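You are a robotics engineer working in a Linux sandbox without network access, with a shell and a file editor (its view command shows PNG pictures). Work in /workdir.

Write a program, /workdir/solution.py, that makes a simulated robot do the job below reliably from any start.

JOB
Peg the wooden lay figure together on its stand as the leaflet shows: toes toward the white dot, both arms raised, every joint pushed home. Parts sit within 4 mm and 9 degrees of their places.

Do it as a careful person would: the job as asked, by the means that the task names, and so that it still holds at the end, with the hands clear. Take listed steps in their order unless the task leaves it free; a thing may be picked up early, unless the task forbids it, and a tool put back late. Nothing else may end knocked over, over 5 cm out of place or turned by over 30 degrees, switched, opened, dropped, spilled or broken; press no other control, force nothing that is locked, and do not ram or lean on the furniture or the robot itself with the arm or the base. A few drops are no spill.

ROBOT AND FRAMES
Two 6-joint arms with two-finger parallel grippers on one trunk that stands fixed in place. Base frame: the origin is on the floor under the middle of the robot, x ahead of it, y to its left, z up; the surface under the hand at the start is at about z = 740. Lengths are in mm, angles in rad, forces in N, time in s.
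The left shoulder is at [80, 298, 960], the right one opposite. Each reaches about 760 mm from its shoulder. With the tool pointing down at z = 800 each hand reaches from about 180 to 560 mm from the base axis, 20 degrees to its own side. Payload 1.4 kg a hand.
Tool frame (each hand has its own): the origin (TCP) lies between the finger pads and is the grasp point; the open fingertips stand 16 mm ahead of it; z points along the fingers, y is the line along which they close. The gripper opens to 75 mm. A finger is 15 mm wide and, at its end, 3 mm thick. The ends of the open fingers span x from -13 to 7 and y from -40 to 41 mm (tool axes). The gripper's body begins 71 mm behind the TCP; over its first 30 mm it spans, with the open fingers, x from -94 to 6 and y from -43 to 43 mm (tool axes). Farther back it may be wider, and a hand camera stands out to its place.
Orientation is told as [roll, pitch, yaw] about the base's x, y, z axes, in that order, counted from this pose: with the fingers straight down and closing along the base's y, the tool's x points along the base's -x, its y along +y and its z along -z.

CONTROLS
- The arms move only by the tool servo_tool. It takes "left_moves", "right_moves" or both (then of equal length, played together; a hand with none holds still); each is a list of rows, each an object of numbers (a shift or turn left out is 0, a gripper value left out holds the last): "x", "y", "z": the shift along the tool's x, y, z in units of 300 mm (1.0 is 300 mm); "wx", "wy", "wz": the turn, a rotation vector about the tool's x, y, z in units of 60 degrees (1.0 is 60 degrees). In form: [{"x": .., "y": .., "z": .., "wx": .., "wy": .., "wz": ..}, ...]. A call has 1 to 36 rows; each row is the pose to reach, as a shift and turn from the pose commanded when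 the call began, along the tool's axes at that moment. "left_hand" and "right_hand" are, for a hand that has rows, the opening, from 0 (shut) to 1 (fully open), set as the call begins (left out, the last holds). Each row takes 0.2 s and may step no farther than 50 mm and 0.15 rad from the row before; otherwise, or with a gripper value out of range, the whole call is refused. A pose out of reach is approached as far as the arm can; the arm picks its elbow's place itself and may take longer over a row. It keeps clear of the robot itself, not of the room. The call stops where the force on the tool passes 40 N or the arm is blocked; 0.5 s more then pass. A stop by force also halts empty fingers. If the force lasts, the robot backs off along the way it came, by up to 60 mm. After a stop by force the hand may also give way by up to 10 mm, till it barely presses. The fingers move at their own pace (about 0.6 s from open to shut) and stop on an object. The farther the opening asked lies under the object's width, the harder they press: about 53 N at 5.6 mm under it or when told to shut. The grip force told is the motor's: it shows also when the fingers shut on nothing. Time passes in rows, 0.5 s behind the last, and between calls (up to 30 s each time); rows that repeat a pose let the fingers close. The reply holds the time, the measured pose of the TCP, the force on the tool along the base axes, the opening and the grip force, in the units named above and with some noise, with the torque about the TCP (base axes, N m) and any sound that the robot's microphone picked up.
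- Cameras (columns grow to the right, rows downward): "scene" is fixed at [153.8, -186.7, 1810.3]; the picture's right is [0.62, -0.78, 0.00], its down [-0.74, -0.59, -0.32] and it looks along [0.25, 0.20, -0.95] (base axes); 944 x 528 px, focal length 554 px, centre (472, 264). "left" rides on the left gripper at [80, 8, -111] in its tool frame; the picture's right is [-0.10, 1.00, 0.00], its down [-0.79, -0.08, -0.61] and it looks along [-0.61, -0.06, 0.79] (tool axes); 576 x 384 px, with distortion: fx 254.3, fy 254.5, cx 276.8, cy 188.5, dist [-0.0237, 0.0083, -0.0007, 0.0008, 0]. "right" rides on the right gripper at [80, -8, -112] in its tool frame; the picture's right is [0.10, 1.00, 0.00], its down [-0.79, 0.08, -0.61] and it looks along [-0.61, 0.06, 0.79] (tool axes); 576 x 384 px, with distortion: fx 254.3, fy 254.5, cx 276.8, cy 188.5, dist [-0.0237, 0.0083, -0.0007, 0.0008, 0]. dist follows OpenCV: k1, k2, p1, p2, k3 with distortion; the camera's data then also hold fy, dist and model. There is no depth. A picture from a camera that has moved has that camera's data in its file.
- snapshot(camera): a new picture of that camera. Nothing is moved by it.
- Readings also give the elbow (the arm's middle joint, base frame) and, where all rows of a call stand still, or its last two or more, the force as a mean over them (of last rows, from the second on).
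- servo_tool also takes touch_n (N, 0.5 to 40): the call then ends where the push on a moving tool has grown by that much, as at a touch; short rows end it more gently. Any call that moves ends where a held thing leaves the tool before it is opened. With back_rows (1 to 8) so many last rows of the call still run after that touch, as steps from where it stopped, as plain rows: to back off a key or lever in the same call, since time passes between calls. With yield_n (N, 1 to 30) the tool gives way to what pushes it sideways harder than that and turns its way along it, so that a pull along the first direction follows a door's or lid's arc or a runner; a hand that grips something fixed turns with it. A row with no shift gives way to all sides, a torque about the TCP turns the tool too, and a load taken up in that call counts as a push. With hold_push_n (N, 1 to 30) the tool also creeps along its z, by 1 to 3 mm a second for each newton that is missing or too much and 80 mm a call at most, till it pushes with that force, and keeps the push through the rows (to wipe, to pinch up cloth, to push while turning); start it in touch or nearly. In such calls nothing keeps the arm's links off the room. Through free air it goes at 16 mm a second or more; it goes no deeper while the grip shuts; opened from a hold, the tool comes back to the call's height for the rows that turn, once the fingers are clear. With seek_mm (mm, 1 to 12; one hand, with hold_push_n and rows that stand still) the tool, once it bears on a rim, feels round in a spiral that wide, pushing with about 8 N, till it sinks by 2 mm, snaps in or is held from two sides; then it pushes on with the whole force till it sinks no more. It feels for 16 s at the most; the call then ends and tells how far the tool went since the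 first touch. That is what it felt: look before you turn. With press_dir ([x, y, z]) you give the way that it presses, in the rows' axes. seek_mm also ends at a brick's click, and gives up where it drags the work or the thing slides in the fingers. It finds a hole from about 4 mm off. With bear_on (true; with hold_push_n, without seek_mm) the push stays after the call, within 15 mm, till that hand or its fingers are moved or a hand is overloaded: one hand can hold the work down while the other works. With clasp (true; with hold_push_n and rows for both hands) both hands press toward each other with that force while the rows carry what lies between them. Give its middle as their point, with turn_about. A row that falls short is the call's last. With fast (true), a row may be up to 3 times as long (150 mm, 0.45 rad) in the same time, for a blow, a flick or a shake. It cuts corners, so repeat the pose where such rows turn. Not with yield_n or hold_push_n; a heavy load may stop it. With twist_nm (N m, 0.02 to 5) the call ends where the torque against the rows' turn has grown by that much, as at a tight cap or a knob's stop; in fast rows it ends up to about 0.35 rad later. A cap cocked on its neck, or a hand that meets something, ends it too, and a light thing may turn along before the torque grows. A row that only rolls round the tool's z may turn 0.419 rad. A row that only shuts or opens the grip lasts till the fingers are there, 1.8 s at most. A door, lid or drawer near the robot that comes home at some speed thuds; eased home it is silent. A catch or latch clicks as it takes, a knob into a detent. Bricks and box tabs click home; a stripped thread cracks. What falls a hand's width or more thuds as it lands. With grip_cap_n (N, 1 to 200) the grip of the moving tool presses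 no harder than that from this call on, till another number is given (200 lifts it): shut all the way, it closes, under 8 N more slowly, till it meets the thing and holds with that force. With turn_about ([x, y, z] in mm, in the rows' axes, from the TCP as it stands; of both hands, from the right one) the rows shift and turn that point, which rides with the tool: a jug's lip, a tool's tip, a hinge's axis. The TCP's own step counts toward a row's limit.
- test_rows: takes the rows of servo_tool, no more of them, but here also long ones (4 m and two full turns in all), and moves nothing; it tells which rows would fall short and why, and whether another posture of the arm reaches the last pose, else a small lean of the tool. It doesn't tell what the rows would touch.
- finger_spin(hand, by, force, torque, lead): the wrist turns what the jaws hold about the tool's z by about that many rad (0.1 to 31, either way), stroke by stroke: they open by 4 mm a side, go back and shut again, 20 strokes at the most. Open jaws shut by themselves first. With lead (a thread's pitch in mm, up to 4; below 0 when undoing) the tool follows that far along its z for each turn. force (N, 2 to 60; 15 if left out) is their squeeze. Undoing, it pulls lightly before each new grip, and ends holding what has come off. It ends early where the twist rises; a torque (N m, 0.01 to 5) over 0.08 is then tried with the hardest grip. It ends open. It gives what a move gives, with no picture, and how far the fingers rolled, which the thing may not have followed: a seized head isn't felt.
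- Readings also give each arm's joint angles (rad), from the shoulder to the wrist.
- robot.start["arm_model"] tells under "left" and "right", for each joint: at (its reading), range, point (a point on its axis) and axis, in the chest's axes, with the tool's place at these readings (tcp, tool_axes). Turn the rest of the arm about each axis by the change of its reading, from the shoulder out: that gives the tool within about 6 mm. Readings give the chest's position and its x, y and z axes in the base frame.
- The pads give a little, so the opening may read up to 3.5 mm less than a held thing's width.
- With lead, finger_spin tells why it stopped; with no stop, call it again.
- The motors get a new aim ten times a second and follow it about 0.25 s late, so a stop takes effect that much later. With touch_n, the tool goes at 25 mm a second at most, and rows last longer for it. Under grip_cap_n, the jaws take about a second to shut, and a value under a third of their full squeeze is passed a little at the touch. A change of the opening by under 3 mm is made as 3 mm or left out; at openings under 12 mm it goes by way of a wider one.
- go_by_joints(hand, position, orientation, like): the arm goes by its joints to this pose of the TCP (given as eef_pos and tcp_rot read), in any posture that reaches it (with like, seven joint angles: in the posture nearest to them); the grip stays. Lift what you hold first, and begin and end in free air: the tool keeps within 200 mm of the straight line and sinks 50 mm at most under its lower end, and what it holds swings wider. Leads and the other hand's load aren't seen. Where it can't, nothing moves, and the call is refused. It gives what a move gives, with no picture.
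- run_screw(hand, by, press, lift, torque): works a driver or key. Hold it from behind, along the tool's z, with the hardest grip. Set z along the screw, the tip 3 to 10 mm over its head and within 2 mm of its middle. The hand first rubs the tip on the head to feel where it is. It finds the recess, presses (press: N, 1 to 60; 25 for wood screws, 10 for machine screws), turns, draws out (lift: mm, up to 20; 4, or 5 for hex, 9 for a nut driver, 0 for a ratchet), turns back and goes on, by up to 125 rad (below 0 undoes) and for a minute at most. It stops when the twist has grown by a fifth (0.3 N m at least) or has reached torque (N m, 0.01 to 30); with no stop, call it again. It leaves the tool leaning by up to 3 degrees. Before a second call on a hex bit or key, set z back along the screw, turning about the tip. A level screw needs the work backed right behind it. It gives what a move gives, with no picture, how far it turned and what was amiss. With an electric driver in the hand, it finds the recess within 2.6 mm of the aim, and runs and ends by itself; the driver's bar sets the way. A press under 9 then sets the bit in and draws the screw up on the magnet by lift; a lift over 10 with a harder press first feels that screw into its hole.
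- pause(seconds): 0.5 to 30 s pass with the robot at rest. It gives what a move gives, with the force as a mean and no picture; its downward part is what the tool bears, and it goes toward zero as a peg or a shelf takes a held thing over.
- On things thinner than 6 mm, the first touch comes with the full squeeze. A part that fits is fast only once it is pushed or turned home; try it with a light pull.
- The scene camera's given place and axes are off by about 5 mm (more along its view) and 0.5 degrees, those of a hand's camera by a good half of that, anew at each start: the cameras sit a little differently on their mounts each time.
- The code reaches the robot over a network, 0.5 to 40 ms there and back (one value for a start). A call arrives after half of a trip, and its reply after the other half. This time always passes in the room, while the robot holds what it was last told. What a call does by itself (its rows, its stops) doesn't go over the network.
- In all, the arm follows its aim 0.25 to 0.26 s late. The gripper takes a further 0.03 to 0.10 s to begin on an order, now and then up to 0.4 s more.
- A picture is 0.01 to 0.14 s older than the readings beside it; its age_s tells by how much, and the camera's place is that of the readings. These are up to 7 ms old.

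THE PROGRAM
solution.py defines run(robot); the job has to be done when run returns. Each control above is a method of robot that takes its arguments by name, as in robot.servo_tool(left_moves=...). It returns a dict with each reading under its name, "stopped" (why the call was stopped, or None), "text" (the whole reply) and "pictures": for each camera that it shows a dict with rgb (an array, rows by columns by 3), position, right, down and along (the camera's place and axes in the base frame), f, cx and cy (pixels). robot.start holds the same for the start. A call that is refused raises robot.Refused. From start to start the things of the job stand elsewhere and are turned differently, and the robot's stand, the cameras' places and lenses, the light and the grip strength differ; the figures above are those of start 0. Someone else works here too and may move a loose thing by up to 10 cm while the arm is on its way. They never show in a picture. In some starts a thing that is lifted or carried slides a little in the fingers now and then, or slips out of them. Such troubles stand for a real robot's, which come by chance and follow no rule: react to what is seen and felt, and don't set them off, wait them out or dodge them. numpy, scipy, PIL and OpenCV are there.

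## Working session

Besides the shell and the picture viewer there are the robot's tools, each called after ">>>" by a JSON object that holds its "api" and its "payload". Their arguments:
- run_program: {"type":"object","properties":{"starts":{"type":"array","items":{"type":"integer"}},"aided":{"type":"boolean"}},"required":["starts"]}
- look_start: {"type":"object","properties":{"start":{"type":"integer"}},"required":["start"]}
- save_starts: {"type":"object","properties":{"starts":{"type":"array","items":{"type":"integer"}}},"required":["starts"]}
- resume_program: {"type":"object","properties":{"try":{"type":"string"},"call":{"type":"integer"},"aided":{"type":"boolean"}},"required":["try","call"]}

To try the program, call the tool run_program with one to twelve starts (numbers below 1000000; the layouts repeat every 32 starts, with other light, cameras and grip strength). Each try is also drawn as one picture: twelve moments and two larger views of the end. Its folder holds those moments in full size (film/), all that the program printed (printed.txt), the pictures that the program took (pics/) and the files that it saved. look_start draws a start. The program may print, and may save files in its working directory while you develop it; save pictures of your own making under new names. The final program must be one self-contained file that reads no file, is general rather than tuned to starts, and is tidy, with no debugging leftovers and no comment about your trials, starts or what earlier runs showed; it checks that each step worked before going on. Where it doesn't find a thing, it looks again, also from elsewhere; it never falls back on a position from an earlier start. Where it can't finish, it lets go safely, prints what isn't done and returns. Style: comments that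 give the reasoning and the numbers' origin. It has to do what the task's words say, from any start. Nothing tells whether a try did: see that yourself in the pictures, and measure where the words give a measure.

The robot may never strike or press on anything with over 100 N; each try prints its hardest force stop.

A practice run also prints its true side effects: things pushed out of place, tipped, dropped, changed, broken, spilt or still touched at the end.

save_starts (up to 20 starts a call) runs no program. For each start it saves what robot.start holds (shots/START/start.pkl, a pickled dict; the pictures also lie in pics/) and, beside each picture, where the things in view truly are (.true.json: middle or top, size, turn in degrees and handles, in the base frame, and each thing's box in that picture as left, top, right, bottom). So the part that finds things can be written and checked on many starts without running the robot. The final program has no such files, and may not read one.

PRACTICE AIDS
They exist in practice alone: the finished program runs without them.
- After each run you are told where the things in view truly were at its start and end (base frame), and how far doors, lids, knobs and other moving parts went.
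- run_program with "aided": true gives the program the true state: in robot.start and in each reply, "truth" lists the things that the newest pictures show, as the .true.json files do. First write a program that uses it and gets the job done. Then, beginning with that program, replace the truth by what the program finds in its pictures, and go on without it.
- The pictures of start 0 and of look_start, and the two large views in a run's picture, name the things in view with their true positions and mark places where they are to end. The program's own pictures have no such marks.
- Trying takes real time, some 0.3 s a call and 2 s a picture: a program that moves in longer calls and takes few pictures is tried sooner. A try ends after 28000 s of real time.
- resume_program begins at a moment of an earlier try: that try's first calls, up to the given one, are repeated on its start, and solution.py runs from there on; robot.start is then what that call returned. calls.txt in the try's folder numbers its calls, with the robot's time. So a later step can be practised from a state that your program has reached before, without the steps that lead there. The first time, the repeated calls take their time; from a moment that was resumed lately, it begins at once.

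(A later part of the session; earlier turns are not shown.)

```bash
cd /workdir; cat src/s9_job.py src/s9z_run.py
```

```text
# ---------------------------------------------------------------------------------------------
# Handling parts: taking, passing, putting down and pegging on
# ---------------------------------------------------------------------------------------------

# How far (mm, degrees) a held part may be from where it is expected: after a long way, after a short one.
ARRIVED, NUDGED = np.array([2, 2, 2, 2.5, 2.5, 3]), np.array([1.5, 1.5, 1.5, 1, 1, 2])


def entry(step):
    """How far above its seat a part meets the rod or its peg."""
    return {PELVIS: 18., FOOT: 10., ARM: 13.}.get(STEPS[step][0], 12.)


class Handling(Bench):
    def slot(self, step):
        """A part's place, on what is seated so far."""
        _, below, place, angle = STEPS[step]
        base = self.stand.pose if below is None else self.seated[below].pose if below in self.seated else self.slot(below)
        return base @ shift(*place) @ turn(2, angle)

    def sight_part(self, hand, part, learn):
        """Finds a part anew in one picture, and with it the hand's own place."""
        view, part.spread = self.look(hand, learn=learn), AT_REST
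        refit(part, [view], self.loose + self.figure, keep_views=True)
        hand.adopt(view)

    def measure_hold(self, hand):
        """Finds the part in the fingers with the hand's own camera."""
        view, part = self.look(hand), hand.held
        view.cov = np.eye(6) * 1e-6
        part.pose, part.spread = hand.pose @ hand.hold, IN_GRIP
        refit(part, [view], self.figure)
        hand.hold = inv(hand.pose) @ part.pose

    def observe(self, part, spread, arrived=(), earlier=()):
        """Fits a part and the figure near it to a picture from each hand; some have only just arrived."""
        views = {hand: self.look(hand, learn=hand in arrived) for hand in self.hands}
        for view in views.values():
            view.cov = view.cov + np.diag([.5, .5, .5, .1, .1, .1]) ** 2
        holder = next((hand for hand in self.hands if hand.held is part), None)
        if holder:
            part.pose = holder.pose @ holder.hold
        part.spread = np.array(spread, float)
        near = [body for body in self.figure if body is not part and norm(body.centre - part.centre) < body.shape.radius + 130]
        fit([part] + near, [*views.values(), *earlier], self.loose + [body for body in self.figure if body not in near + [part]],
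            (8, 5, 3.5, 2.5, 1.5, 1.5) if arrived else (5, 3, 1.5, 1.5), keep_views=True)
        for hand, view in views.items():
            hand.adopt(view)
        if holder:
            holder.hold = inv(holder.pose) @ part.pose
        return views

    def drawn_back(self, hand, tool, distance):
        """The way to a part and from it: along the fingers while the other hand holds it, else slanting up."""
        return tool @ shift(z=-distance) if self.other(hand).held else backed(tool, distance)

    def grip(self, hand, part, leg):
        hand.move(self.drawn_back(hand, part.pose @ leg.grasp, 12))
        self.sight_part(hand, part, False)
        hand.move(part.pose @ leg.grasp, 6)
        hand.set_opening(0)
        # The pads give by up to 3.5 mm.
        if not max(leg.width - 4.5, 2) < hand.width < leg.width + 3:
            closed = hand.width
            self.let_go(hand, leg.opening)
            raise Trouble(f'the fingers closed to {closed} mm on the {part.shape.name}, not to {leg.width:.0f}')
        hand.held, hand.hold = part, inv(hand.pose) @ part.pose

    def let_go(self, hand, opening=None):
        hand.held = None
        hand.set_opening(min(opening or hand.width + 1.5 + NARROW, 75))
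        hand.move(self.drawn_back(hand, hand.pose, BACK), 10)

    def pick(self, part, leg):
        """Takes a part, unless a last look from close by shows that it has been moved."""
        hand, before = leg.hand, part.pose
        tool = hand.aim = part.pose @ leg.grasp
        self.make_room(hand, [tool, backed(tool, BACK), shift(z=LIFT) @ tool])
        self.travel(hand, hand.cal.solve(backed(tool, BACK)), leg.opening)
        self.sight_part(hand, part, True)
        moved = gap(before, part.pose)
        if part.support > THERE and (norm(moved[:3]) > 6 or norm(moved[3:]) > 12):
            return False
        self.loose.remove(part)
        self.last_seen = [part.centre]
        if part.support <= THERE:
            hand.failed.append(tool)
            return False
        self.grip(hand, part, leg)
        hand.move(shift(z=LIFT) @ hand.pose)
        self.measure_hold(hand)
        return True

    def put_down(self, hand, pose):
        part = hand.held
        tool = hand.aim = pose @ inv(hand.hold)
        self.make_room(hand, [tool, backed(tool, BACK), shift(z=LIFT) @ tool])
        self.travel(hand, hand.cal.solve(shift(z=LIFT) @ tool))
        self.measure_hold(hand)
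        hand.move(shift(z=6) @ pose @ inv(hand.hold))
        hand.slide(pose @ inv(hand.hold))
        part.pose = pose
        self.last_seen = [part.centre]
        self.let_go(hand)
        self.sight_part(hand, part, False)
        if part.support > THERE and any(abs(rest[2, :3] - pose[2, :3]).max() < 0.01 for rest in part.shape.rests):
            self.loose.append(part)

    def lay_aside(self, hand):
        """Lets a part go 3 mm above a free spot, however it may then come to lie."""
        points = np.r_[jaw_points(hand.width), carry(hand.hold, hand.held.shape.corners)]
        space = self.space(hand, alone=True)
        for spot, pitch in itertools.product(free_spots(space.balls, hand.held.shape.radius), (0, .4, .8)):
            tool = shift(*spot) @ tool_axes(heading_to(hand, np.r_[spot, 0]), pitch)
            tools = np.array([shift(z=z - carry(tool, points)[:, 2].min()) @ tool for z in (3, LIFT)])
            joints = hand.cal.solve(tools)
            if slack(joints).min() > 0.08 and space.clearance(joints, hand.width + NARROW, hand.load).min() > 1:
                with contextlib.suppress(NoWay):
                    self.make_room(hand, tools)
                    self.travel(hand, joints[1])
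                    hand.move(tools[0], 5)
                    self.last_seen = [tools[0, :3, 3]]
                    return self.let_go(hand)
        raise Trouble(f'the {hand.held.shape.name} can be put down nowhere')

    def hand_over(self, leg):
        giver, taker, part = leg.hand, leg.relay.hand, leg.hand.held
        taker.aim = leg.relay.pose @ leg.relay.grasp
        self.make_room(giver, [leg.pose @ inv(giver.hold)])
        self.travel(giver, giver.cal.solve(leg.pose @ inv(giver.hold)))
        self.travel(taker, taker.cal.solve(leg.pose @ leg.relay.grasp @ shift(z=-BACK)), leg.relay.opening)
        self.observe(part, 1.5 * ARRIVED, self.hands)
        taker.move(part.pose @ leg.relay.grasp @ shift(z=-28))
        self.observe(part, NUDGED)
        if part.support < THERE:
            taker.move(taker.pose @ shift(z=28 - BACK))
            raise Trouble(f'the {part.shape.name} does not show in the {giver.name} hand')
        self.grip(taker, part, leg.relay)
        self.let_go(giver)
        self.measure_hold(taker)

    def telling(self, view, part, joint):
        """How much a picture tells about a joint: it takes outline points on both sides of it."""
        near = [body for body in self.figure if norm(body.centre - joint) < body.shape.radius + 30]
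        seen = [carry(body.pose, visible_outline(view, body, [part] + self.figure + self.loose)[0]) for body in [part] + near]
        above, *below = [(norm(points - joint) < 45).sum() for points in seen]
        return 1 / (1 / (above + .1) + 1 / (sum(below) + .1))

    def post(self, hand, tools, joint, eye):
        """A posture from which the other hand's camera sees a joint across the line of sight from eye."""
        watcher, part = self.other(hand), Body(hand.held.shape, tools[0] @ hand.hold)
        space = self.space(watcher, alone=True)
        space.balls = np.concatenate([space.balls] + [hand.bulk(q) + [0, 0, 0, 5] for q in hand.cal.solve(tools)])
        swing, dip, distance = grid(np.arange(-70, 71, 10), (-10, 0, 10, 20, 30, 42, 54), (190, 225, 265, 310, 360)).T
        heading = heading_to(watcher, joint) + swing * DEG
        poses = sight(watcher, joint, distance, heading, dip * DEG, 15 * DEG)
        joints = watcher.cal.solve(poses)
        known = unit((joint - eye)[:2])
        across = abs(np.cos(heading) * known[1] - np.sin(heading) * known[0])
        merits = (across + .1) * np.cos(dip * DEG) / distance / (1 + 0.1 * norm(joints - watcher.joints))
        order = np.argsort(-merits)
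        order = order[slack(joints[order]) > 0.08]
        order = order[space.clearance(joints[order], 75) > 16][:30]
        if not len(order):
            raise NoWay(f'the {watcher.name} camera finds no place to watch from')
        view = copy.copy(watcher.lens)
        view.own_jaws = [Body(jaw_shape(75, False), inv(watcher.cal.mount))]
        view.other_jaws = [Body(jaw_shape(round(hand.width), True), tools[0])]

        def worth(k):
            view.pose = poses[k] @ watcher.cal.mount
            return merits[k] * np.sqrt(self.telling(view, part, joint))

        return joints[max(order, key=worth)]

    def seat(self, hand, step, pose):
        """Lowers the held part onto its peg. Both cameras guide it, since the socket only catches
        the peg within about 1.5 mm and the loose figure gives way to a part that has missed."""
        part, watcher, top = hand.held, self.other(hand), entry(step)
        twist, joint = turn(2, gap(self.slot(step), pose)[5] * DEG), self.slot(step)[:3, 3] + top * UP

        def tool(z, slot=None):
            return (self.slot(step) if slot is None else slot) @ shift(z=z) @ twist @ inv(hand.hold)

        def error():
            return gap(self.slot(step), part.pose @ inv(twist))

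        def line_up(second_look):
            """Hovers over the peg until the pictures show the part in line with it."""
            for k in range(5):
                hand.creep(shift(*short) @ tool(top + 4), way)
                views = self.observe(part, NUDGED)
                # One camera alone can't tell how far the peg is; then it looks from two places.
                if k == 0 and (second_look or self.telling(views[hand], part, joint) < 8):
                    with contextlib.suppress(NoWay):
                        self.travel(watcher, self.post(hand, tools, joint, views[watcher].pose[:3, 3]), 75)
                        self.observe(part, ARRIVED, [watcher], [views[watcher]])
                miss = error()
                if norm(miss[:2] - (short @ self.slot(step)[:3, :3])[:2]) < 1 and norm(miss[3:5]) < 1.5 and \
                        (abs(miss[5]) < 2.5 or not part.shape.period):
                    break

        def thread(slot):
            """Goes 5 mm down the peg, and tells whether the part has come along."""
            resting, lean = [body.pose for body in self.figure], short
            for _ in range(3 if rigid else 1):
                hand.slide(shift(*lean) @ tool(top - 5, slot))
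                self.observe(part, NUDGED)
                miss = error()
                if miss[2] < top - 2.7:
                    break
                off = slot[:3, :2] @ miss[:2]
                lean = lean - off * min(1.3, 3 / norm(off))
            for body, rest in zip(self.figure, resting):
                body.pose = rest
            return miss[2] < top - 2.7

        # Legs and arms come in from the outside, away from the rod and the head.
        aside = shift(*10 * unit(joint[:2]) * (10 < norm(joint[:2]) < 50))
        tools = np.array([tool(top + 4), tool(0), aside @ tool(top + 14), backed(tool(0), BACK)])
        hand.aim = tools[1]
        post = self.post(hand, tools, joint, (tools[0] @ hand.cal.mount)[:3, 3])
        self.make_room(hand, tools)
        self.travel(hand, hand.cal.solve(tools[2]))
        self.travel(watcher, post, 75)
        self.observe(part, ARRIVED, self.hands)
        way = np.where(SIDEWAYS, np.where(hand.reading[6:] < 0, -1, 1), np.sign(np.subtract(*hand.cal.solve(tools[1::-1]))))
        # A part that is held up slips outward, and it jams on the near side of the chamfer. So it aims short.
        rigid = STEPS[step][1] is None
        short = np.r_[-(0.9 if rigid else 0.5) * hand.skid(joint), 0]
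        for attempt in range(6):
            line_up(attempt in (2, 4))
            slot = self.slot(step)
            if thread(slot):
                break
            hand.slide(tool(top + 7), 4)
        else:
            raise Trouble(f'the {part.shape.name} does not find its peg')
        hand.slide(tool(0, slot))
        part.pose, self.seated[step] = slot, part
        self.let_go(hand)
        self.observe(part, (1, 1, 2, 1.5, 1.5, 3))
        if not self.is_home(step):
            raise Trouble(f'the {part.shape.name} does not show in its place')

    def is_home(self, step):
        """Whether a part, as last fitted, sits well inside the 4 mm and 9 degrees that are allowed."""
        part = self.seated[step]
        miss, part.spread = gap(self.slot(step), part.pose), WOBBLE
        if part.shape.period < np.pi:
            # Its own turn tells nothing, or too little; what goes on top follows the figure's.
            part.pose, part.spread, miss[5] = part.pose @ turn(2, -miss[5] * DEG), WOBBLE * [1, 1, 1, 1, 1, .01], 0
        return part.support > THERE and norm(miss[:3]) < 2.7 and norm(miss[3:]) < 7


# ---------------------------------------------------------------------------------------------
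# The job
# ---------------------------------------------------------------------------------------------

class Job(Handling):
    def __init__(self, robot):
        super().__init__(robot)
        # Whether the figure has to be looked over, and the parts that were weighed for fetching early.
        self.in_doubt, self.weighed = False, []

    def open_steps(self):
        """The steps that the leaflet asks for next: one, or two of a pair."""
        left = [step for step in range(len(STEPS)) if step not in self.seated]
        return [step for step in left if STEPS[step][0] is STEPS[left[0]][0]]

    def planner(self, part, steps, without=()):
        return Planner([self.space(hand, [part, *without], True) for hand in self.hands], part,
                       [Body(part.shape, self.slot(step)) for step in steps])

    def way_aside(self, part):
        planner = self.planner(part, [])
        chain = planner.aside()[1]
        return chain and planner.leg(*chain, True)

    def early(self):
        """A part so close behind the stand that the figure would bar the way to it, and its way out."""
        for part in self.loose:
            if part.centre[0] > 0 and norm(part.centre[:2]) < 230 and self.weighed.count(part) < 2:
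                last = max(step for step in range(len(STEPS)) if STEPS[step][0] is part.shape)
                figure = [Body(STEPS[step][0], self.slot(step)).balls for step in range(last)]
                spaces = [self.space(hand, [part], True) for hand in self.hands]
                for space in spaces:
                    space.balls = np.concatenate([space.balls] + figure)
                self.weighed.append(part)
                if Planner(spaces, part, []).ease() > 8 and (leg := self.way_aside(part)):
                    return part, leg, []
                self.weighed.append(part)
        return None

    def choose(self):
        """The part to take next, the first leg of its way, and its step; no step if it is only in the way."""
        steps = self.open_steps()
        parts = [part for part in self.loose if part.shape is STEPS[steps[0]][0]]
        # One that rests on the figure without being home comes first.
        parts = [part for part in parts if any(norm(part.pose[:3, 3] - self.slot(step)[:3, 3]) < 25 for step in steps)] or parts
        planners = [self.planner(part, steps) for part in parts]
        direct = {(planner, k): planner.direct([seat]) for planner in planners for k, seat in enumerate(planner.seats)}

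        def burden(option):
            """Of a pair, the other part should still get to the other seat."""
            rest = [cost for (planner, k), (cost, _) in direct.items() if planner is not option[0] and k != option[1]]
            return direct[option][0] + 0.7 * min(rest + [12])

        planner, k = min(direct, key=burden)
        cost, chain = direct[planner, k]
        if cost > 2 * STOPOVER:
            for other in planners:
                found = other.indirect((cost, chain))
                if found[0] < cost:
                    (cost, chain), planner = found, other
        if chain:
            return planner.part, planner.leg(*chain[:2], True), [steps[planner.seats.index(chain[-1])]]
        for part in parts:
            for neighbour in sorted(self.loose, key=lambda body: norm(body.centre - part.centre))[1:4]:
                if self.planner(part, [], [neighbour]).ease() < np.inf and (leg := self.way_aside(neighbour)):
                    return neighbour, leg, []
        # They may not lie quite as they seemed to, so they are looked for anew.
        self.loose = [part for part in self.loose if part not in parts]
        self.last_seen = [part.centre for part in parts]
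        raise NoWay(f'no grasp gets the {parts[0].shape.name} to its place')

    def bring(self, part, steps):
        """Takes a held part to the seat of one of the steps, or else puts it down. Its way is planned
        anew from how it has come to lie in the fingers."""
        for passes in range(3):
            planner = self.planner(part, steps if passes < 2 else [])
            cost, chain = planner.direct()
            if planner.seats and cost > 2 * STOPOVER:
                cost, chain = planner.indirect((cost, chain))
            chain = chain or planner.aside()[1]
            if chain is None:
                return self.lay_aside(planner.holder)
            leg = planner.leg(*chain[:2], True)
            if leg.relay:
                self.hand_over(leg)
            elif chain[1] in planner.seats:
                self.seat(leg.hand, steps[planner.seats.index(chain[1])], leg.pose)
                self.in_doubt |= not self.open_steps()
                return
            else:
                return self.put_down(leg.hand, leg.pose)

    def review(self):
        """Looks the figure over. A part that a second, closer look also shows out of its place
        counts as loose again, unless another one rests on it."""
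        top = max(body.centre[2] for body in self.figure)
        views = [view for z in np.arange(top - 50, 0, -170) for view in self.inspect(z * UP, 3, (230, 270, 310), (5, 20, 35))]
        fit(self.figure, views, self.loose, keep_views=True)
        for step in sorted(self.seated, reverse=True):
            part = self.seated[step]
            if self.is_home(step) or any(STEPS[above][1] == step or STEPS[above][0] is PELVIS and part.shape is THIGH
                                         for above in self.seated):
                continue
            close = self.inspect(part.centre, 3, (170, 210, 250), (0, 15, 30, 45))
            fit([body for body in self.figure if body is not part], close, self.loose + [part], keep_views=True)
            part.spread = np.array([2, 2, 4, 4, 4, 8.])
            refit(part, close + views, self.figure + self.loose)
            if not self.is_home(step):
                del self.seated[step]
                self.loose += [part] * int(part.support > THERE)
                self.last_seen.append(part.centre)
                self.spilt = True
        self.in_doubt = False

    def advance(self):
        """Does the one thing that is due next."""
        held = [hand.held for hand in self.hands if hand.held]
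        if held:
            self.bring(held[0], [step for step in self.open_steps() if STEPS[step][0] is held[0].shape])
        elif self.in_doubt:
            self.review()
        elif self.missing:
            self.search()
        else:
            part, leg, steps = self.early() or self.choose()
            if self.pick(part, leg):
                self.bring(part, steps)

    def recover(self, trouble):
        """Notes what has gone wrong where, and gets the hands out of tight places."""
        for hand in self.hands:
            if hand.held and hand.width < 2:
                self.last_seen, hand.held, self.spilt = [hand.pose[:3, 3]], None, True
            elif hand.aim is not None and not isinstance(trouble, Slipped):
                hand.failed.append(hand.aim)
            if not isinstance(trouble, NoWay):
                self.in_doubt |= bool(self.seated) and norm(hand.pose[:2, 3]) < 200
        for hand in self.hands:
            if self.space(hand).clearance(hand.joints[None], hand.width, hand.load)[0] < 8:
                with contextlib.suppress(Trouble):
                    hand.move(shift(z=22) @ hand.pose if hand.held else self.drawn_back(hand, hand.pose, 35), 6)

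    def assemble(self):
        """A smooth run takes some 25 rounds and no setback; the limits keep a hopeless one from going on."""
        self.get_bearings()
        setbacks = collections.Counter()
        for _ in range(100):
            if not self.open_steps() and not self.in_doubt:
                return
            try:
                self.advance()
            except Trouble as trouble:
                print(f'Setback: {trouble}.')
                self.recover(trouble)
                setbacks[len(self.seated)] += 1
                if setbacks[len(self.seated)] > 8:
                    return
            for hand in self.hands:
                hand.aim = None

    def finish(self):
        """Puts down what is still held, takes the hands clear and says how things stand."""
        for hand in self.hands:
            if hand.held:
                with contextlib.suppress(Trouble):
                    self.lay_aside(hand)
        for hand in self.hands:
            with contextlib.suppress(Trouble):
                self.park(hand)
        undone = [STEPS[step][0].name for step in range(len(STEPS)) if step not in self.seated or not self.is_home(step)]
        print('Not done, or not seen to be home: ' + ', '.join(undone) + '.' if undone else 'The figure is complete.')


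def run(robot):
    job = Job(robot)
    try:
        job.assemble()
    except Trouble as trouble:
        print(f'Giving up: {trouble}.')
    job.finish()
```

```bash
cd /workdir; cat src/s5_fit.py; cat dev/aid.py; cat dev/mk.sh dev/ed.py
```

```text
# ---------------------------------------------------------------------------------------------
# Fitting shapes to pictures by their outlines
# ---------------------------------------------------------------------------------------------

def outline(view, body, spacing):
    """Points (own frame) on the outline of the body's pieces, their outward normals in the picture,
    and the number of the piece that each lies on."""
    found = []
    for k, piece in enumerate(body.shape.pieces):
        uv = view.project(carry(body.pose, piece.corners))
        a = cv2.convexHull(uv.astype(np.float32), returnPoints=False)[:, 0]
        b = np.roll(a, -1)
        sides = uv[b] - uv[a]
        run = np.r_[0, np.cumsum(norm(sides))]
        count = int(np.clip(run[-1] / spacing, 8, 150))
        at = (np.arange(count) + 0.5) * run[-1] / count
        side = np.clip(np.searchsorted(run, at) - 1, 0, len(a) - 1)
        t = ((at - run[side]) / np.maximum(np.diff(run)[side], 1e-9))[:, None]
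        found.append((piece.corners[a[side]] * (1 - t) + piece.corners[b[side]] * t,
                      unit(sides[side, ::-1] * [1, -1]), np.full(count, k)))
    return [np.concatenate(column) for column in zip(*found)]


def in_sight(view, points, finish, others, own=None, pieces=None):
    """Which outline points nothing hides, and which of them have no wood of a part right behind."""
    eye = view.pose[:3, 3]
    seen = view.inside(view.project(points), 3) & (view.local(points)[:, 2] > 30)
    clear = np.ones(len(points), bool)
    rays = unit(points - eye)
    for body in others:
        if norm(np.cross(rays, body.centre - eye)).min() > body.shape.radius + 2:
            continue
        back = inv(body.pose)
        own_eye, own_points = carry(back, eye), carry(back, points)
        for k, piece in enumerate(body.shape.pieces):
            at = piece.crossing(own_eye, own_points, 0.4 if body is own else 1.)
            if body is own:
                at[pieces == k] = np.inf
            seen &= at > 1
            if piece.finish == WOOD:
                clear &= np.isinf(at) | (finish != WOOD)
    return seen, seen & clear


def visible_outline(view, body, others, spacing=2.5):
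    """The part of the body's outline that should show as an edge: points, normals and finishes."""
    points, normals, pieces = outline(view, body, spacing)
    finish = np.array([p.finish for p in body.shape.pieces])[pieces]
    around = [body] + [b for b in others if b is not body] + view.screens
    keep = in_sight(view, carry(body.pose, points), finish, around, body, pieces)[1]
    return points[keep], normals[keep], finish[keep]


def find_edges(view, uv, normals, reach):
    """How far (pixels) along each normal the best edge lies, and its strength. A change of colour
    counts more than one of brightness, which a shadow makes too."""
    offsets = np.arange(-reach - 1, reach + 1.01, 0.5)
    profile = sample(view.smooth, uv[:, None] + offsets[:, None] * normals[:, None])
    change = (profile[:, 2:] - profile[:, :-2]) * np.sqrt(80 / (profile.mean((1, 2), keepdims=True) + 10))
    grey = change.mean(2, keepdims=True)
    strength = np.sqrt(grey[..., 0] ** 2 + 4 * ((change - grey) ** 2).sum(2))
    return peak_offset(strength * np.exp(-(offsets[1:-1] / (2 * reach)) ** 2), offsets[1:-1])


def fit(bodies, views, others=(), reaches=(5, 3.5, 2.5, 1.5, 1.5), keep_views=False):
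    """Moves the bodies and the views, each within its spread, until the outlines lie on edges.

    Each body gets its support (the share of its visible outline that lies on an edge) and the number
    of points that this rests on."""
    things = list(bodies) + list(views)
    starts = [thing.pose for thing in things]
    axes = [np.kron(np.eye(2), body.pose[:3, :3]) / body.spread[:, None] for body in bodies]
    priors = [A.T @ A for A in axes] + [np.linalg.inv(view.cov) for view in views]
    for reach in reaches:
        H = block_diag(*priors)
        pull = np.concatenate([P @ gap(thing.pose, start) for P, thing, start in zip(priors, things, starts)])
        hits = [[np.zeros(0, bool)] for _ in bodies]
        for (i, body), (j, view) in itertools.product(enumerate(bodies), enumerate(views, len(bodies))):
            if not view.shows(body.centre, body.shape.radius):
                continue
            points, normals, _ = visible_outline(view, body, list(bodies) + list(others))
            if len(points) < 6:
                continue
            local = view.local(carry(body.pose, points))
            uv = view.pixels(local)
            miss, strength = find_edges(view, uv, normals, reach)
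            # Neighbouring points share their errors, hence the factor; an edge on the ground has a shadow.
            weight = (strength > 4) * (abs(miss) < reach) / (3 * ((0.1 + 0.15 * reach) ** 2 + miss ** 2))
            weight *= np.where(carry(body.pose, points)[:, 2] < 1.5, 0.3, 1)
            push = np.einsum('ni,nij->nj', normals, view.flow(local)) @ view.pose[:3, :3].T @ body.pose[:3, :3]
            J = np.c_[push, np.cross(points, push) * DEG, np.einsum('ni,nij->nj', normals, view.own_flow(local))]
            # An outline may come out 2 % or 0.3 pixels too large or small; that says little about distance.
            swell = np.c_[0.02 * ((uv - view.project(body.centre)) * normals).sum(1), np.full(len(uv), 0.3)]
            weighed = J.T * weight
            weighed -= weighed @ swell @ np.linalg.solve(swell.T * weight @ swell + np.eye(2), swell.T * weight)
            at = np.r_[6 * i:6 * i + 6, 6 * j:6 * j + 6]
            H[np.ix_(at, at)] += weighed @ J
            pull[at] += weighed @ miss
            hits[i].append((strength > 4) & (abs(miss) < 0.8))
        cov = np.linalg.inv(H)
        for thing, step in zip(things, (cov @ pull).reshape(-1, 6)):
            thing.pose = thing.pose @ motion(step)
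    for i, body in enumerate(bodies):
        found = np.concatenate(hits[i])
        body.support, body.points = found.sum() / (len(found) + 5), len(found)
    for j, view in enumerate(views, len(bodies)):
        if keep_views:
            view.cov = cov[6 * j:6 * j + 6, 6 * j:6 * j + 6]
        else:
            view.pose = starts[j]


import traceback,resource
def deg(x): return round(float(x)/DEG)
_follow=Hand.follow
def follow(s,rows,*a,**k):
    _follow(s,rows,*a,**k);s.track=(s.cal.tool(s.joints)[:3,3]-s.cal.tool(rows[-1])[:3,3])
Hand.follow=follow
def nm(t): return t['name'][7:]
class Aid(Job):
    origin=None;step=None
    def seen(s,since=0):
        return list({(t['name'],tuple(t['centre'])):t for e in LOG[since:] for t in e['r'].get('truth',[]) if e['kind']!='start'}.values())
    def at(s): return 'call %d t %.0f'%(s.robot.n,next((e['r']['clock'] for e in LOG[::-1] if e['r'].get('clock') is not None),0))
    def show(s,r=100,c=(0,0),since=-2,only=None):
        if s.origin is not None: say('   truth',*['%s(%d %d %d y%d t%d)'%(nm(t)[:4],*np.round(np.array(t['centre'])-s.origin),t['yaw'],t['tilt']) for t in sorted(s.seen(since),key=lambda t:t['centre'][2]) if nm(t) in BYNAME and norm((np.array(t['centre'])-s.origin)[:2]-c[:2])<r and (only is None or nm(t) in only)])
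    def get_bearings(s):
        if RESUME: return
        Job.get_bearings(s);T=s.seen();b=[t for t in T if t['name']=='figure stand']
        if T: s.origin=np.array([*b[0]['centre'][:2],751.]) if b else np.r_[np.median([min((np.array(t['centre'])-b.centre for t in T if nm(t)==b.shape.name),key=lambda d:norm(d[:2]+s.hands[0].from_base[:2,3])) for b in s.loose if any(nm(t)==b.shape.name for t in T)],0)[:2].round(),751]
        say('origin',s.origin,len(s.loose),'stand',gap(turn(2,-np.pi/2),s.stand.pose),'%.2f'%s.stand.support,s.at())
    def take_stock(s,views):
        old=list(s.loose);m=[x.name for x in s.missing];n0=len(LOG);Job.take_stock(s,views);new=[b for b in s.loose if b not in old]
        say('STOCK',len(views),'views; wanted',m if len(m)<6 else len(m),'lost',[b.shape.name for b in old if b not in s.loose],'found',len(new),*['%s(%d %d t%d s%.2f)'%(b.shape.name[:4],*b.centre[:2],deg(b.tilt),b.support) for b in new if len(m)<6 or b.support<.8 or b.tilt>.1],s.at())
        if len(m)<6: s.show(2000,since=n0-3,only=m)
    def pick(s,part,leg):
        G=leg.grasp;say('PICK',part.shape.name,leg.hand.name,part.centre.round(),'pitch',deg(np.arctan2(-G[2,0],-G[2,2])),'w %.0f/%.0f'%(leg.width,leg.opening),'cost %.1f'%leg.cost,s.at());p0=part.pose
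        s.step=None
        try: r=Job.pick(s,part,leg)
        finally: flush('p%04d'%s.robot.n)
        if r: say('   width',leg.hand.width,'hold',gap(inv(leg.grasp),leg.hand.hold).round(1),'%.2f'%part.support)
        else: say('   not taken',gap(p0,part.pose).round(1),'%.2f'%part.support,part.points)
        if r and DROP and DROP(s,part): s.doom=leg.hand
        return r
    def sight_part(s,hand,part,learn):
        p0=part.pose;Job.sight_part(s,hand,part,learn);say('   sight',gap(p0,part.pose).round(1),'drift',gap(np.eye(4),hand.drift).round(1),'%.2f'%part.support,part.points);tile(s.view,part.centre,[part],'g%d'%s.robot.n)
        if not learn: s.show(25,part.centre)
    def look(s,*a,**k):
        s.view=Job.look(s,*a,**k);return s.view
    def measure_hold(s,h):
        p=h.hold;Job.measure_hold(s,h);say('   hold change',gap(p,h.hold).round(1),'%.2f'%h.held.support);s.show(30,h.held.centre);tile(s.view,h.held.centre,[h.held],'h%d'%s.robot.n)
    def put_down(s,h,pose):
        say('   put down at',pose[:3,3].round(),s.at())
        try: Job.put_down(s,h,pose)
        finally: flush('d%04d'%s.robot.n)
    def lay_aside(s,h): say('LAY');Job.lay_aside(s,h)
    def hand_over(s,leg):
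        say('   hand over; pitch',deg(np.arccos(-leg.relay.grasp[2,2])),s.at());s.step=None
        try: Job.hand_over(s,leg)
        finally: flush('o%04d'%s.robot.n)
        h=leg.relay.hand;say('   width',h.width,leg.relay.width,'hold',gap(inv(leg.relay.grasp),h.hold).round(1),'%.2f'%h.held.support)
    def seat(s,h,step,pose):
        s.step=step;s.twist=turn(2,gap(s.slot(step),pose)[5]*DEG);say('   SEAT',step,s.at())
        try: Job.seat(s,h,step,pose)
        finally: s.show(120);flush('s%04d_%02d'%(s.robot.n,step));s.step=None
    def observe(s,part,spread,arrived=(),earlier=()):
        if s.step is None:
            p0=part.pose;views=Job.observe(s,part,spread,arrived,earlier);say('     o',gap(p0,part.pose).round(1),'%.2f'%part.support)
            for v in views.values(): tile(v,part.centre,[part],'%d'%s.robot.n)
            return views
        par=s.seated.get(STEPS[s.step][1],s.stand);p0=par.pose;views=Job.observe(s,part,spread,arrived,earlier);h=[x for x in s.hands if x.held is part];sl=s.slot(s.step)
        T=[np.array(t['centre'])-s.origin-part.centre for t in s.seen(-2) if nm(t)==part.shape.name] if s.origin is not None else []
        say('     e',gap(sl,part.pose@inv(s.twist) if h else part.pose).round(1),'%.2f'%part.support,'par',gap(p0,par.pose).round(1),'%.2f'%par.support,*(('F',h[0].force.round(),'tell',[round(s.telling(v,part,sl[:3,3]+12*UP)) for v in (views[h[0]],views[s.other(h[0])])]) if h else ()),'2nd' if earlier else '','true-est',(min(T,key=norm)@sl[:3,:3]).round() if T else '')
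        for v in views.values(): tile(v,sl[:3,3]+[0,0,10],[part]+[b for b in s.figure if b is not part],'%d'%s.robot.n)
        return views
    def review(s):
        old=dict(s.seated);Job.review(s)
        say('AUDIT',s.at(),'unseated',[k for k in old if k not in s.seated],'loose',len(s.loose),*['%d:%s s%.2f'%(k,gap(s.slot(k),b.pose).round(1),b.support) for k,b in sorted(old.items()) if b.support<.65 or norm(gap(s.slot(k),b.pose)[:3])>1.5 or norm(gap(s.slot(k),b.pose)[3:])>4]);s.show(120,since=-4)
    def recover(s,t):
        say('TROUBLE',t,s.at(),*[h.pose[:3,3].round() for h in s.hands]);Job.recover(s,t)
    def advance(s):
        if len(s.seated)>=LAST: raise Done
        s.n=s.robot.n;s.view=None;dump(s,'call%04d.pkl'%s.n);Job.advance(s)
    doom=None
    def travel(s,hand,joints,opening=None):
        if s.doom is hand and hand.held:
            s.doom=None;q=hand.joints;f=RNG.uniform(.1,1);P=subdivide(s.space(hand).route(q,joints,hand.width,hand.load,10),10,.05);hand.follow(s.space(hand).paced(P[[0,int(f*(len(P)-1))]],hand.width,hand.load));say('FORCED DROP',hand.pose[:3,3].round());hand.set_opening(hand.width+8);s.robot.pause(seconds=1);hand.set_opening(0);raise Slipped('forced')
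        return Job.travel(s,hand,joints,opening)
    def verdict(s):
        if s.origin is None: return
        n0=len(LOG)
        for c in ('scene','left','right'): s.robot.snapshot(camera=c)
        T={(nm(t),tuple(t['centre'])):t for e in LOG[-16:] for t in e['r'].get('truth',[]) if nm(t) in BYNAME}.values();J=copy.copy(s);J.seated={};J.stand=Body(STAND,turn(2,-np.pi/2));bad=[];worst=np.zeros(2)
        for k,st in enumerate(STEPS):
            c=Body(st[0],J.slot(k)).centre;t=min((t for t in T if nm(t)==st[0].name),key=lambda t:norm(np.array(t['centre'])-s.origin-c),default=None)
            if t is None: bad.append('%d unseen'%k);continue
            d=np.array(t['centre'])-s.origin-c;yaw=wrap(t['yaw']*DEG-np.arctan2(J.slot(k)[1,0],J.slot(k)[0,0]),st[0].period)/DEG if st[0].period else 0
            worst=np.maximum(worst,[norm(d),max(abs(yaw),t['tilt'])])
            if norm(d)>3 or abs(yaw)>4 or t['tilt']>3: bad.append('%s%d %s y%.0f t%d'%(st[0].name,k,d.round(),yaw,t['tilt']))
        say('END verdict',worst.round(1),bad)
class Done(Exception): pass
RESUME=None;LAST=99;DROP=None;RNG=np.random.default_rng()
def run(robot):
    robot=Rec(robot)
    if RESUME: s=undump(RESUME,robot);robot.n=s.n;robot.last=robot.start
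    else: s=Aid(robot)
    try:
        try: s.assemble()
        except Trouble as e: say('TROUBLE giving up',e)
        if len(s.seated)==17: s.verdict()
        s.finish()
    except Done: pass
    except Exception:
        say(traceback.format_exc());print('crash')
    say('END',len(s.seated),s.at(),'cpu %.0f'%time.process_time(),'MB',resource.getrusage(0).ru_maxrss//1024);save()
#!/bin/bash
cd /workdir; (echo "import os;os.environ['OMP_NUM_THREADS']='1';os.environ['OPENBLAS_NUM_THREADS']='1'"; cat src/s*.py; for f in "$@"; do cat dev/$f.py; echo; done) > solution.py
mkdir -p /tmp/imp; cd /tmp/imp; python3 -c "exec(compile(open('/workdir/solution.py').read(),'solution.py','exec')); print('import ok')"
def sub(f,a,b,n=1):
    import glob
    f=glob.glob('/workdir/src/%s_*.py'%f)[0] if '/' not in f else f
    s=open(f).read();assert s.count(a)>=1,(f,a);assert n==0 or s.count(a)==n,(f,a,s.count(a));open(f,'w').write(s.replace(a,b))
```

```bash
cd /workdir; cat src/s5s_search.py
```

```text
# ---------------------------------------------------------------------------------------------
# Searching for parts: likely spots on the ground, then every shape and pose at each spot
# ---------------------------------------------------------------------------------------------

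# Outlines are stored for 400 directions of sight (10 degrees apart), edges for 16 directions.
SIGHTS = Rotation.from_euler('yz', np.c_[np.arccos(np.linspace(-.9975, .9975, 400)), np.arange(400) * 2.39996]).as_matrix()
EDGE_WAYS = np.c_[np.cos(np.arange(16) * np.pi / 8), np.sin(np.arange(16) * np.pi / 8)]
# What an outline point scores where the picture can't tell.
UNSEEN = 0.3
# The share of an outline that lies on edges is 0.6 to 0.95 for a part that is there, else under 0.4.
THERE = 0.5
# The leaflet is an A3 sheet that leans back; the middle of its lower edge lies near this place.
LEAFLET = shift(123, -240, TABLE_Z) @ turn(1, 30 * DEG)


def off_mat(points):
    """How far the points lie outside the mat's edge; below zero they lie on it."""
    return box_distance(points[..., :2], MAT_LOW, MAT_HIGH)


def ground(points):
    """The height of the stand's top, the mat or the table under the points."""
    return np.where(norm(points[..., :2]) < 56, 20, np.where(off_mat(points) < 0, 0, TABLE_Z))


def cover(view, bodies):
    """Marks the pixels that the grippers and these bodies take; the search passes over them."""
    mask = np.zeros(view.rgb.shape[:2], np.uint8)
    for body in view.screens + [body for body in bodies if view.shows(body.centre, body.shape.radius)]:
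        for local in (view.local(carry(body.pose, piece.corners)) for piece in body.shape.pieces):
            if (local[:, 2] > 15).sum() > 2:
                uv = np.clip(view.pixels(local[local[:, 2] > 15]), -3000, 3000)
                cv2.fillConvexPoly(mask, cv2.convexHull(uv.round().astype(np.int32)), 1)
    view.covered = cv2.dilate(mask, np.ones((3, 3), np.uint8)) > 0
    view.cache.pop('edges', None)


def edge_maps(view):
    """For each outward direction: how well (0 to 255) a pixel does as the outline of something wooden."""
    if 'edges' not in view.cache:
        image, warm = view.smooth, view.warmth
        gain = np.sqrt(80 / (image.mean(2, keepdims=True) + 10))
        dx, dy = (cv2.Sobel(image, cv2.CV_32F, *order, scale=1 / 8) * gain for order in ((1, 0), (0, 1)))
        dx, dy = (np.dstack([d.mean(2), 2 * (d - d.mean(2, keepdims=True))]) for d in (dx, dy))
        xx, xy, yy = (dx * dx).sum(2), (dx * dy).sum(2), (dy * dy).sum(2)
        strength = np.clip((np.sqrt(xx + yy) - 2) / 6, 0, 1) / (xx + yy + 1e-3) ** 5
        maps = []
        for c, s in EDGE_WAYS.astype(np.float32):
            inner, outer = (np.roll(warm, (round(k * s), round(k * c)), (0, 1)) for k in (2, -2))
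            wooden = np.clip(inner / 0.06, 0, 1) * np.clip((inner - outer + 0.12) / 0.06, 0, 1)
            edges = (255 * wooden * strength * (c * c * xx + 2 * c * s * xy + s * s * yy) ** 5).astype(np.uint8)
            wide = cv2.dilate(edges, np.ones((3, 3), np.uint8))
            maps.append(np.pad(np.where(view.covered, np.uint8(255 * UNSEEN), cv2.blur(wide, (3, 3))), 1,
                               constant_values=255 * UNSEEN))
        view.cache['edges'] = np.array(maps)
    return view.cache['edges']


@functools.cache
def template(shape, k):
    """32 points of the shape's outline and their normals, as seen along one of the SIGHTS."""
    right, down, along = SIGHTS[k].T
    view = View(dict(rgb=np.zeros((400, 400, 0)), f=600, cx=200, cy=200, right=right, down=down, along=along,
                     position=shape.centre - 250 * along))
    points, normals, _ = visible_outline(view, Body(shape, np.eye(4)), [], 4)
    return np.c_[points, normals @ [right, down]][np.linspace(0, len(points) - 1, 32).round().astype(int)]


def scores(shape, poses, shifts, views):
    """How well (0 to 1) the outline lies on edges, for each pose moved by each shift."""
    found = []
    for view in views:
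        local = inv(view.pose) @ poses
        centres = carry(local, shape.centre[None])[:, 0]
        sights = (np.einsum('nji,nj->ni', local[:, :3, :3], centres) @ SIGHTS[:, :, 2].T).argmax(1)
        outlines = np.array([template(shape, k) for k in sights])
        points = carry(local, outlines[..., :3])
        uv = view.pixels(points)
        normals = view.pixels(points + outlines[..., 3:] @ np.swapaxes(local[:, :3, :3], 1, 2)) - uv
        ways = np.round(np.arctan2(normals[..., 1], normals[..., 0]) * 8 / np.pi).astype(int) % 16
        # The maps have a frame of one pixel, which stands for all that lies outside the picture.
        flow = np.dstack([view.flow(points.reshape(-1, 3)) @ view.pose[:3, :3].T, uv.reshape(-1, 2) + 1.5])
        moves = np.c_[shifts, np.ones(len(shifts))].T.astype(np.float32)
        u, v = (np.clip(flow[:, i].astype(np.float32) @ moves, 0, view.size[i] + 1).astype(np.int32) for i in (0, 1))
        maps = edge_maps(view)
        hits = maps.take((ways.reshape(-1, 1).astype(np.int32) * maps.shape[1] + v) * maps.shape[2] + u)
        found.append(hits.reshape(len(poses), 32, -1).sum(1, np.uint16) / (32 * 255))
    # Another part may hide this one in some pictures.
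    return np.sort(found, 0)[len(found) // 4:].mean(0)


def best_of(shape, poses, shifts, views):
    table = scores(shape, poses, shifts, views)
    k, j = np.unravel_index(table.argmax(), table.shape)
    return table[k, j], shift(*shifts[j]) @ poses[k]


def scatter_search(body, views):
    """Tries random poses within the body's spread, ever closer to the best: a wider catch than fit() has."""
    random = np.random.default_rng(0)
    for scale in (1, 0.5, 0.25):
        turns, shifts = (random.normal(size=(count, 6)) * body.spread * scale for count in (120, 100))
        turns[0] = turns[:, :3] = shifts[0] = 0
        poses = shift(*body.centre) @ motion(turns) @ shift(*-body.centre) @ body.pose
        body.pose = best_of(body.shape, poses, shifts[:, :3], views)[1]


def refit(body, views, others, keep_views=False):
    """Fits a body; where that fails, once more from the best pose within twice its spread."""
    before, wide = body.pose, Body(body.shape, body.pose, 2 * body.spread)
    fit([body], views, others)
    if body.support < 0.65:
        scatter_search(wide, views)
        wide.spread = body.spread
        fit([wide], views, [other for other in others if other is not body])
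        if wide.support > body.support + 0.1:
            body.pose = wide.pose
    fit([body], views, others, (2.5, 1.5), keep_views)
    if not body.shape.period:
        body.pose = body.pose @ turn(2, -gap(before, body.pose)[5] * DEG)


def find_leaflet(views):
    """The leaflet's pose, by the step from white to not white along its lower and side edges."""
    rim = np.array([(0, y, 0, 0, 0, 1) for y in range(-195, 196, 30)] +
                   [(0, s * 210, z, 0, -s, 0) for z in range(10, 130, 15) for s in (1, -1)])
    points = np.r_[rim[:, :3] + 3 * rim[:, 3:], rim[:, :3] - 3 * rim[:, 3:]]
    whites = [np.where(view.covered, np.nan, np.log(view.smooth.min(2) + 10)) for view in views]
    best = np.zeros(3)
    for steps in ((6, 8, 2.5), (1.5, 1, .5)):
        options = best + grid(range(-4, 5), range(-14, 15), range(-3, 4)) * steps
        poses = placed(turn(2, options[:, 2] * DEG), LEAFLET[:3, 3] + options * [1, 1, 0]) @ placed(LEAFLET, 0)
        contrast = 0
        for view, white in zip(views, whites):
            uv = view.project(carry(poses, points))
            inner, outer = np.split(np.where(view.inside(uv), sample(white, uv), np.nan), 2, 1)
            contrast = contrast + np.nansum(np.clip(inner - outer, -.5, .5), 1)
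        best = options[contrast.argmax()]
    return poses[contrast.argmax()]


def leaflet_box(pose, front=4, side=4):
    """The room that the leaflet and its prop take, with a margin: a frame and two corners in it."""
    return inv(pose), np.array([-front, -210 - side, -10]), np.array([150, 210 + side, 300 + front])


def likely_spots(views):
    """Places, 3 mm apart, where the ground looks unlike its surroundings in most pictures."""
    xs, ys = np.arange(-290, 271, 3.), np.arange(-520, 521, 3.)
    plane = grid(xs, ys, [0.]).reshape(len(xs), len(ys), 3)
    plane[..., 2] = ground(plane)
    edge, odd = off_mat(plane), []

    def blur(values, where, mm):
        return cv2.GaussianBlur(values * where, (0, 0), mm / 3) / (cv2.GaussianBlur(where * 1., (0, 0), mm / 3) + 1e-3)

    for view in views:
        eye, uv = view.pose[:3, 3], view.project(plane)
        seen = view.inside(uv, 2) & (view.local(plane)[..., 2] > 30) & (norm(plane - eye) < 520)
        seen &= sample(cv2.dilate(view.covered.astype(np.uint8), np.ones((5, 5), np.uint8)), uv) == 0
        table = seen & (edge > 3) & (off_mat(eye + (plane - eye) * eye[2] / (eye[2] - TABLE_Z)) > 3)
        # On the mat a part shows by its colour, on the table by its shading, which the grain lacks.
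        light = np.log(sample(view.smooth, uv).mean(2) + 10)
        unlike = np.where(table, abs(light - blur(light, table, 14)) / 0.2, (sample(view.warmth, uv) + 0.02) / 0.15)
        odd.append(np.where(seen, blur(np.clip(unlike, 0, 1), table | seen & (edge < -3), 5), np.inf))
    count = np.isfinite(odd).sum(0)
    odd = np.take_along_axis(np.sort(odd, 0), count[None] // 3, 0)[0]
    return plane[cv2.dilate(((count > 1) & (odd > 0.25)).astype(np.uint8), np.ones((5, 5), np.uint8)) > 0]


@functools.cache
def resting_poses(shape, lying):
    """The ways of standing, or else of lying, on level ground, with yaws so close that no end is 3.5 mm off."""
    poses = []
    for rest in shape.rests[1:] if lying else shape.rests[:1]:
        period = 2 * np.pi if rest[2, 2] < 0.9 else shape.period
        count = int(np.ceil(period * shape.radius / 7)) or 1
        poses.append(turn(2, np.arange(count) * period / count) @ rest)
    return np.concatenate(poses)


def nearest_views(views, point, count):
    """The closest pictures that show a point."""
    near = [view for view in views if view.shows(point, -12) and not view.covered[tuple(view.project(point)[::-1].astype(int))]]
    return sorted(near, key=lambda view: norm(view.pose[:3, 3] - point))[:count]


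def guesses(shapes, spots, views, fallen):
    """For each shape, stance and 36 mm square of spots, the best pose there as (score, body)."""
    squares = np.unique(spots[:, :2] // 36, axis=0, return_inverse=True)[1].ravel()
    for square in np.unique(squares):
        some = spots[squares == square]
        middle = some.mean(0)
        near = nearest_views(views, middle + 15 * UP, 5)
        for shape, lying in itertools.product(shapes if len(near) > 1 else (), range(1 + fallen)):
            poses = resting_poses(shape, lying)
            stances = [(poses, some, (2, 2, .6, 1, 1, 6), 0.03 * lying)]
            # A wide part on the mat's edge leans by about 17 degrees, with its outer end on the table.
            brink = some[(off_mat(some) > -3) & (off_mat(some) < shape.radius)]
            if fallen and len(brink) and shape.radius > 26:
                outward = np.r_[middle[:2] - np.clip(middle[:2], MAT_LOW + 60, MAT_HIGH - 60), 0]
                outward = np.sign(outward) * (abs(outward) == abs(outward).max())
                stances.append((motion(np.r_[0, 0, 0, 17 * np.cross(UP, outward)]) @ poses,
                                np.c_[brink[:, :2], -np.tan(17 * DEG) * off_mat(brink)], (3, 3, 2, 6, 6, 8), 0.03 * lying + 0.05))
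            for poses, places, spread, doubt in stances:
                score, pose = best_of(shape, shift(*middle) @ poses, places - middle, near)
                if score > 0.33:
                    yield score - doubt, Body(shape, pose, spread, doubt)


def overlap(a, b):
    return norm(a.centre - b.centre) < a.shape.radius + b.shape.radius and \
        (cdist(a.balls[:, :3], b.balls[:, :3]) < a.balls[:, 3:] + b.balls[:, 3] - 5).any()


def find_parts(wanted, views, known, spots, fallen, enough):
    """Looks for the wanted shapes (as often as each is listed) at the spots that known bodies leave free.

    The best guesses are fitted in turn. One with enough support is taken at once unless a rival at
    its place explains more; the others are returned as well, the best first."""
    wanted, found, doubtful = list(wanted), [], []
    for view in views:
        cover(view, [body for body in known if body.shape is not STAND])
    low = np.concatenate([body.balls[body.balls[:, 2] < 50] for body in known])
    spots = spots[(cdist(spots[:, :2], low[:, :2]) > low[:, 3]).all(1)]
    queue = sorted(guesses(list(dict.fromkeys(wanted)), spots, views, fallen), key=lambda guess: -guess[0])

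    def possible(body):
        return body.shape in wanted and not any(overlap(body, other) for other in known + found)

    for _ in range(12 + 2 * len(wanted)):
        queue = [guess for guess in queue if possible(guess[1])]
        if not queue:
            break
        rivals = [guess for guess in queue if guess[0] > 0.75 * queue[0][0] and
                  norm(guess[1].centre - queue[0][1].centre) < 25][:3 + fallen]
        queue = [guess for guess in queue if guess not in rivals]
        for _, body in rivals:
            near = nearest_views(views, body.centre, 6)
            if near:
                scatter_search(body, near)
                fit([body], near, known + found, (3.5, 2.5, 1.5, 1.5))
        best = max((body for _, body in rivals), key=merit)
        if best.support > enough and possible(best):
            found.append(best)
            wanted.remove(best.shape)
        else:
            doubtful.append(best)
    return found, sorted(filter(possible, doubtful), key=merit, reverse=True)


def merit(body):
    return (body.support - body.doubt - 0.4) * np.sqrt(body.points)
```

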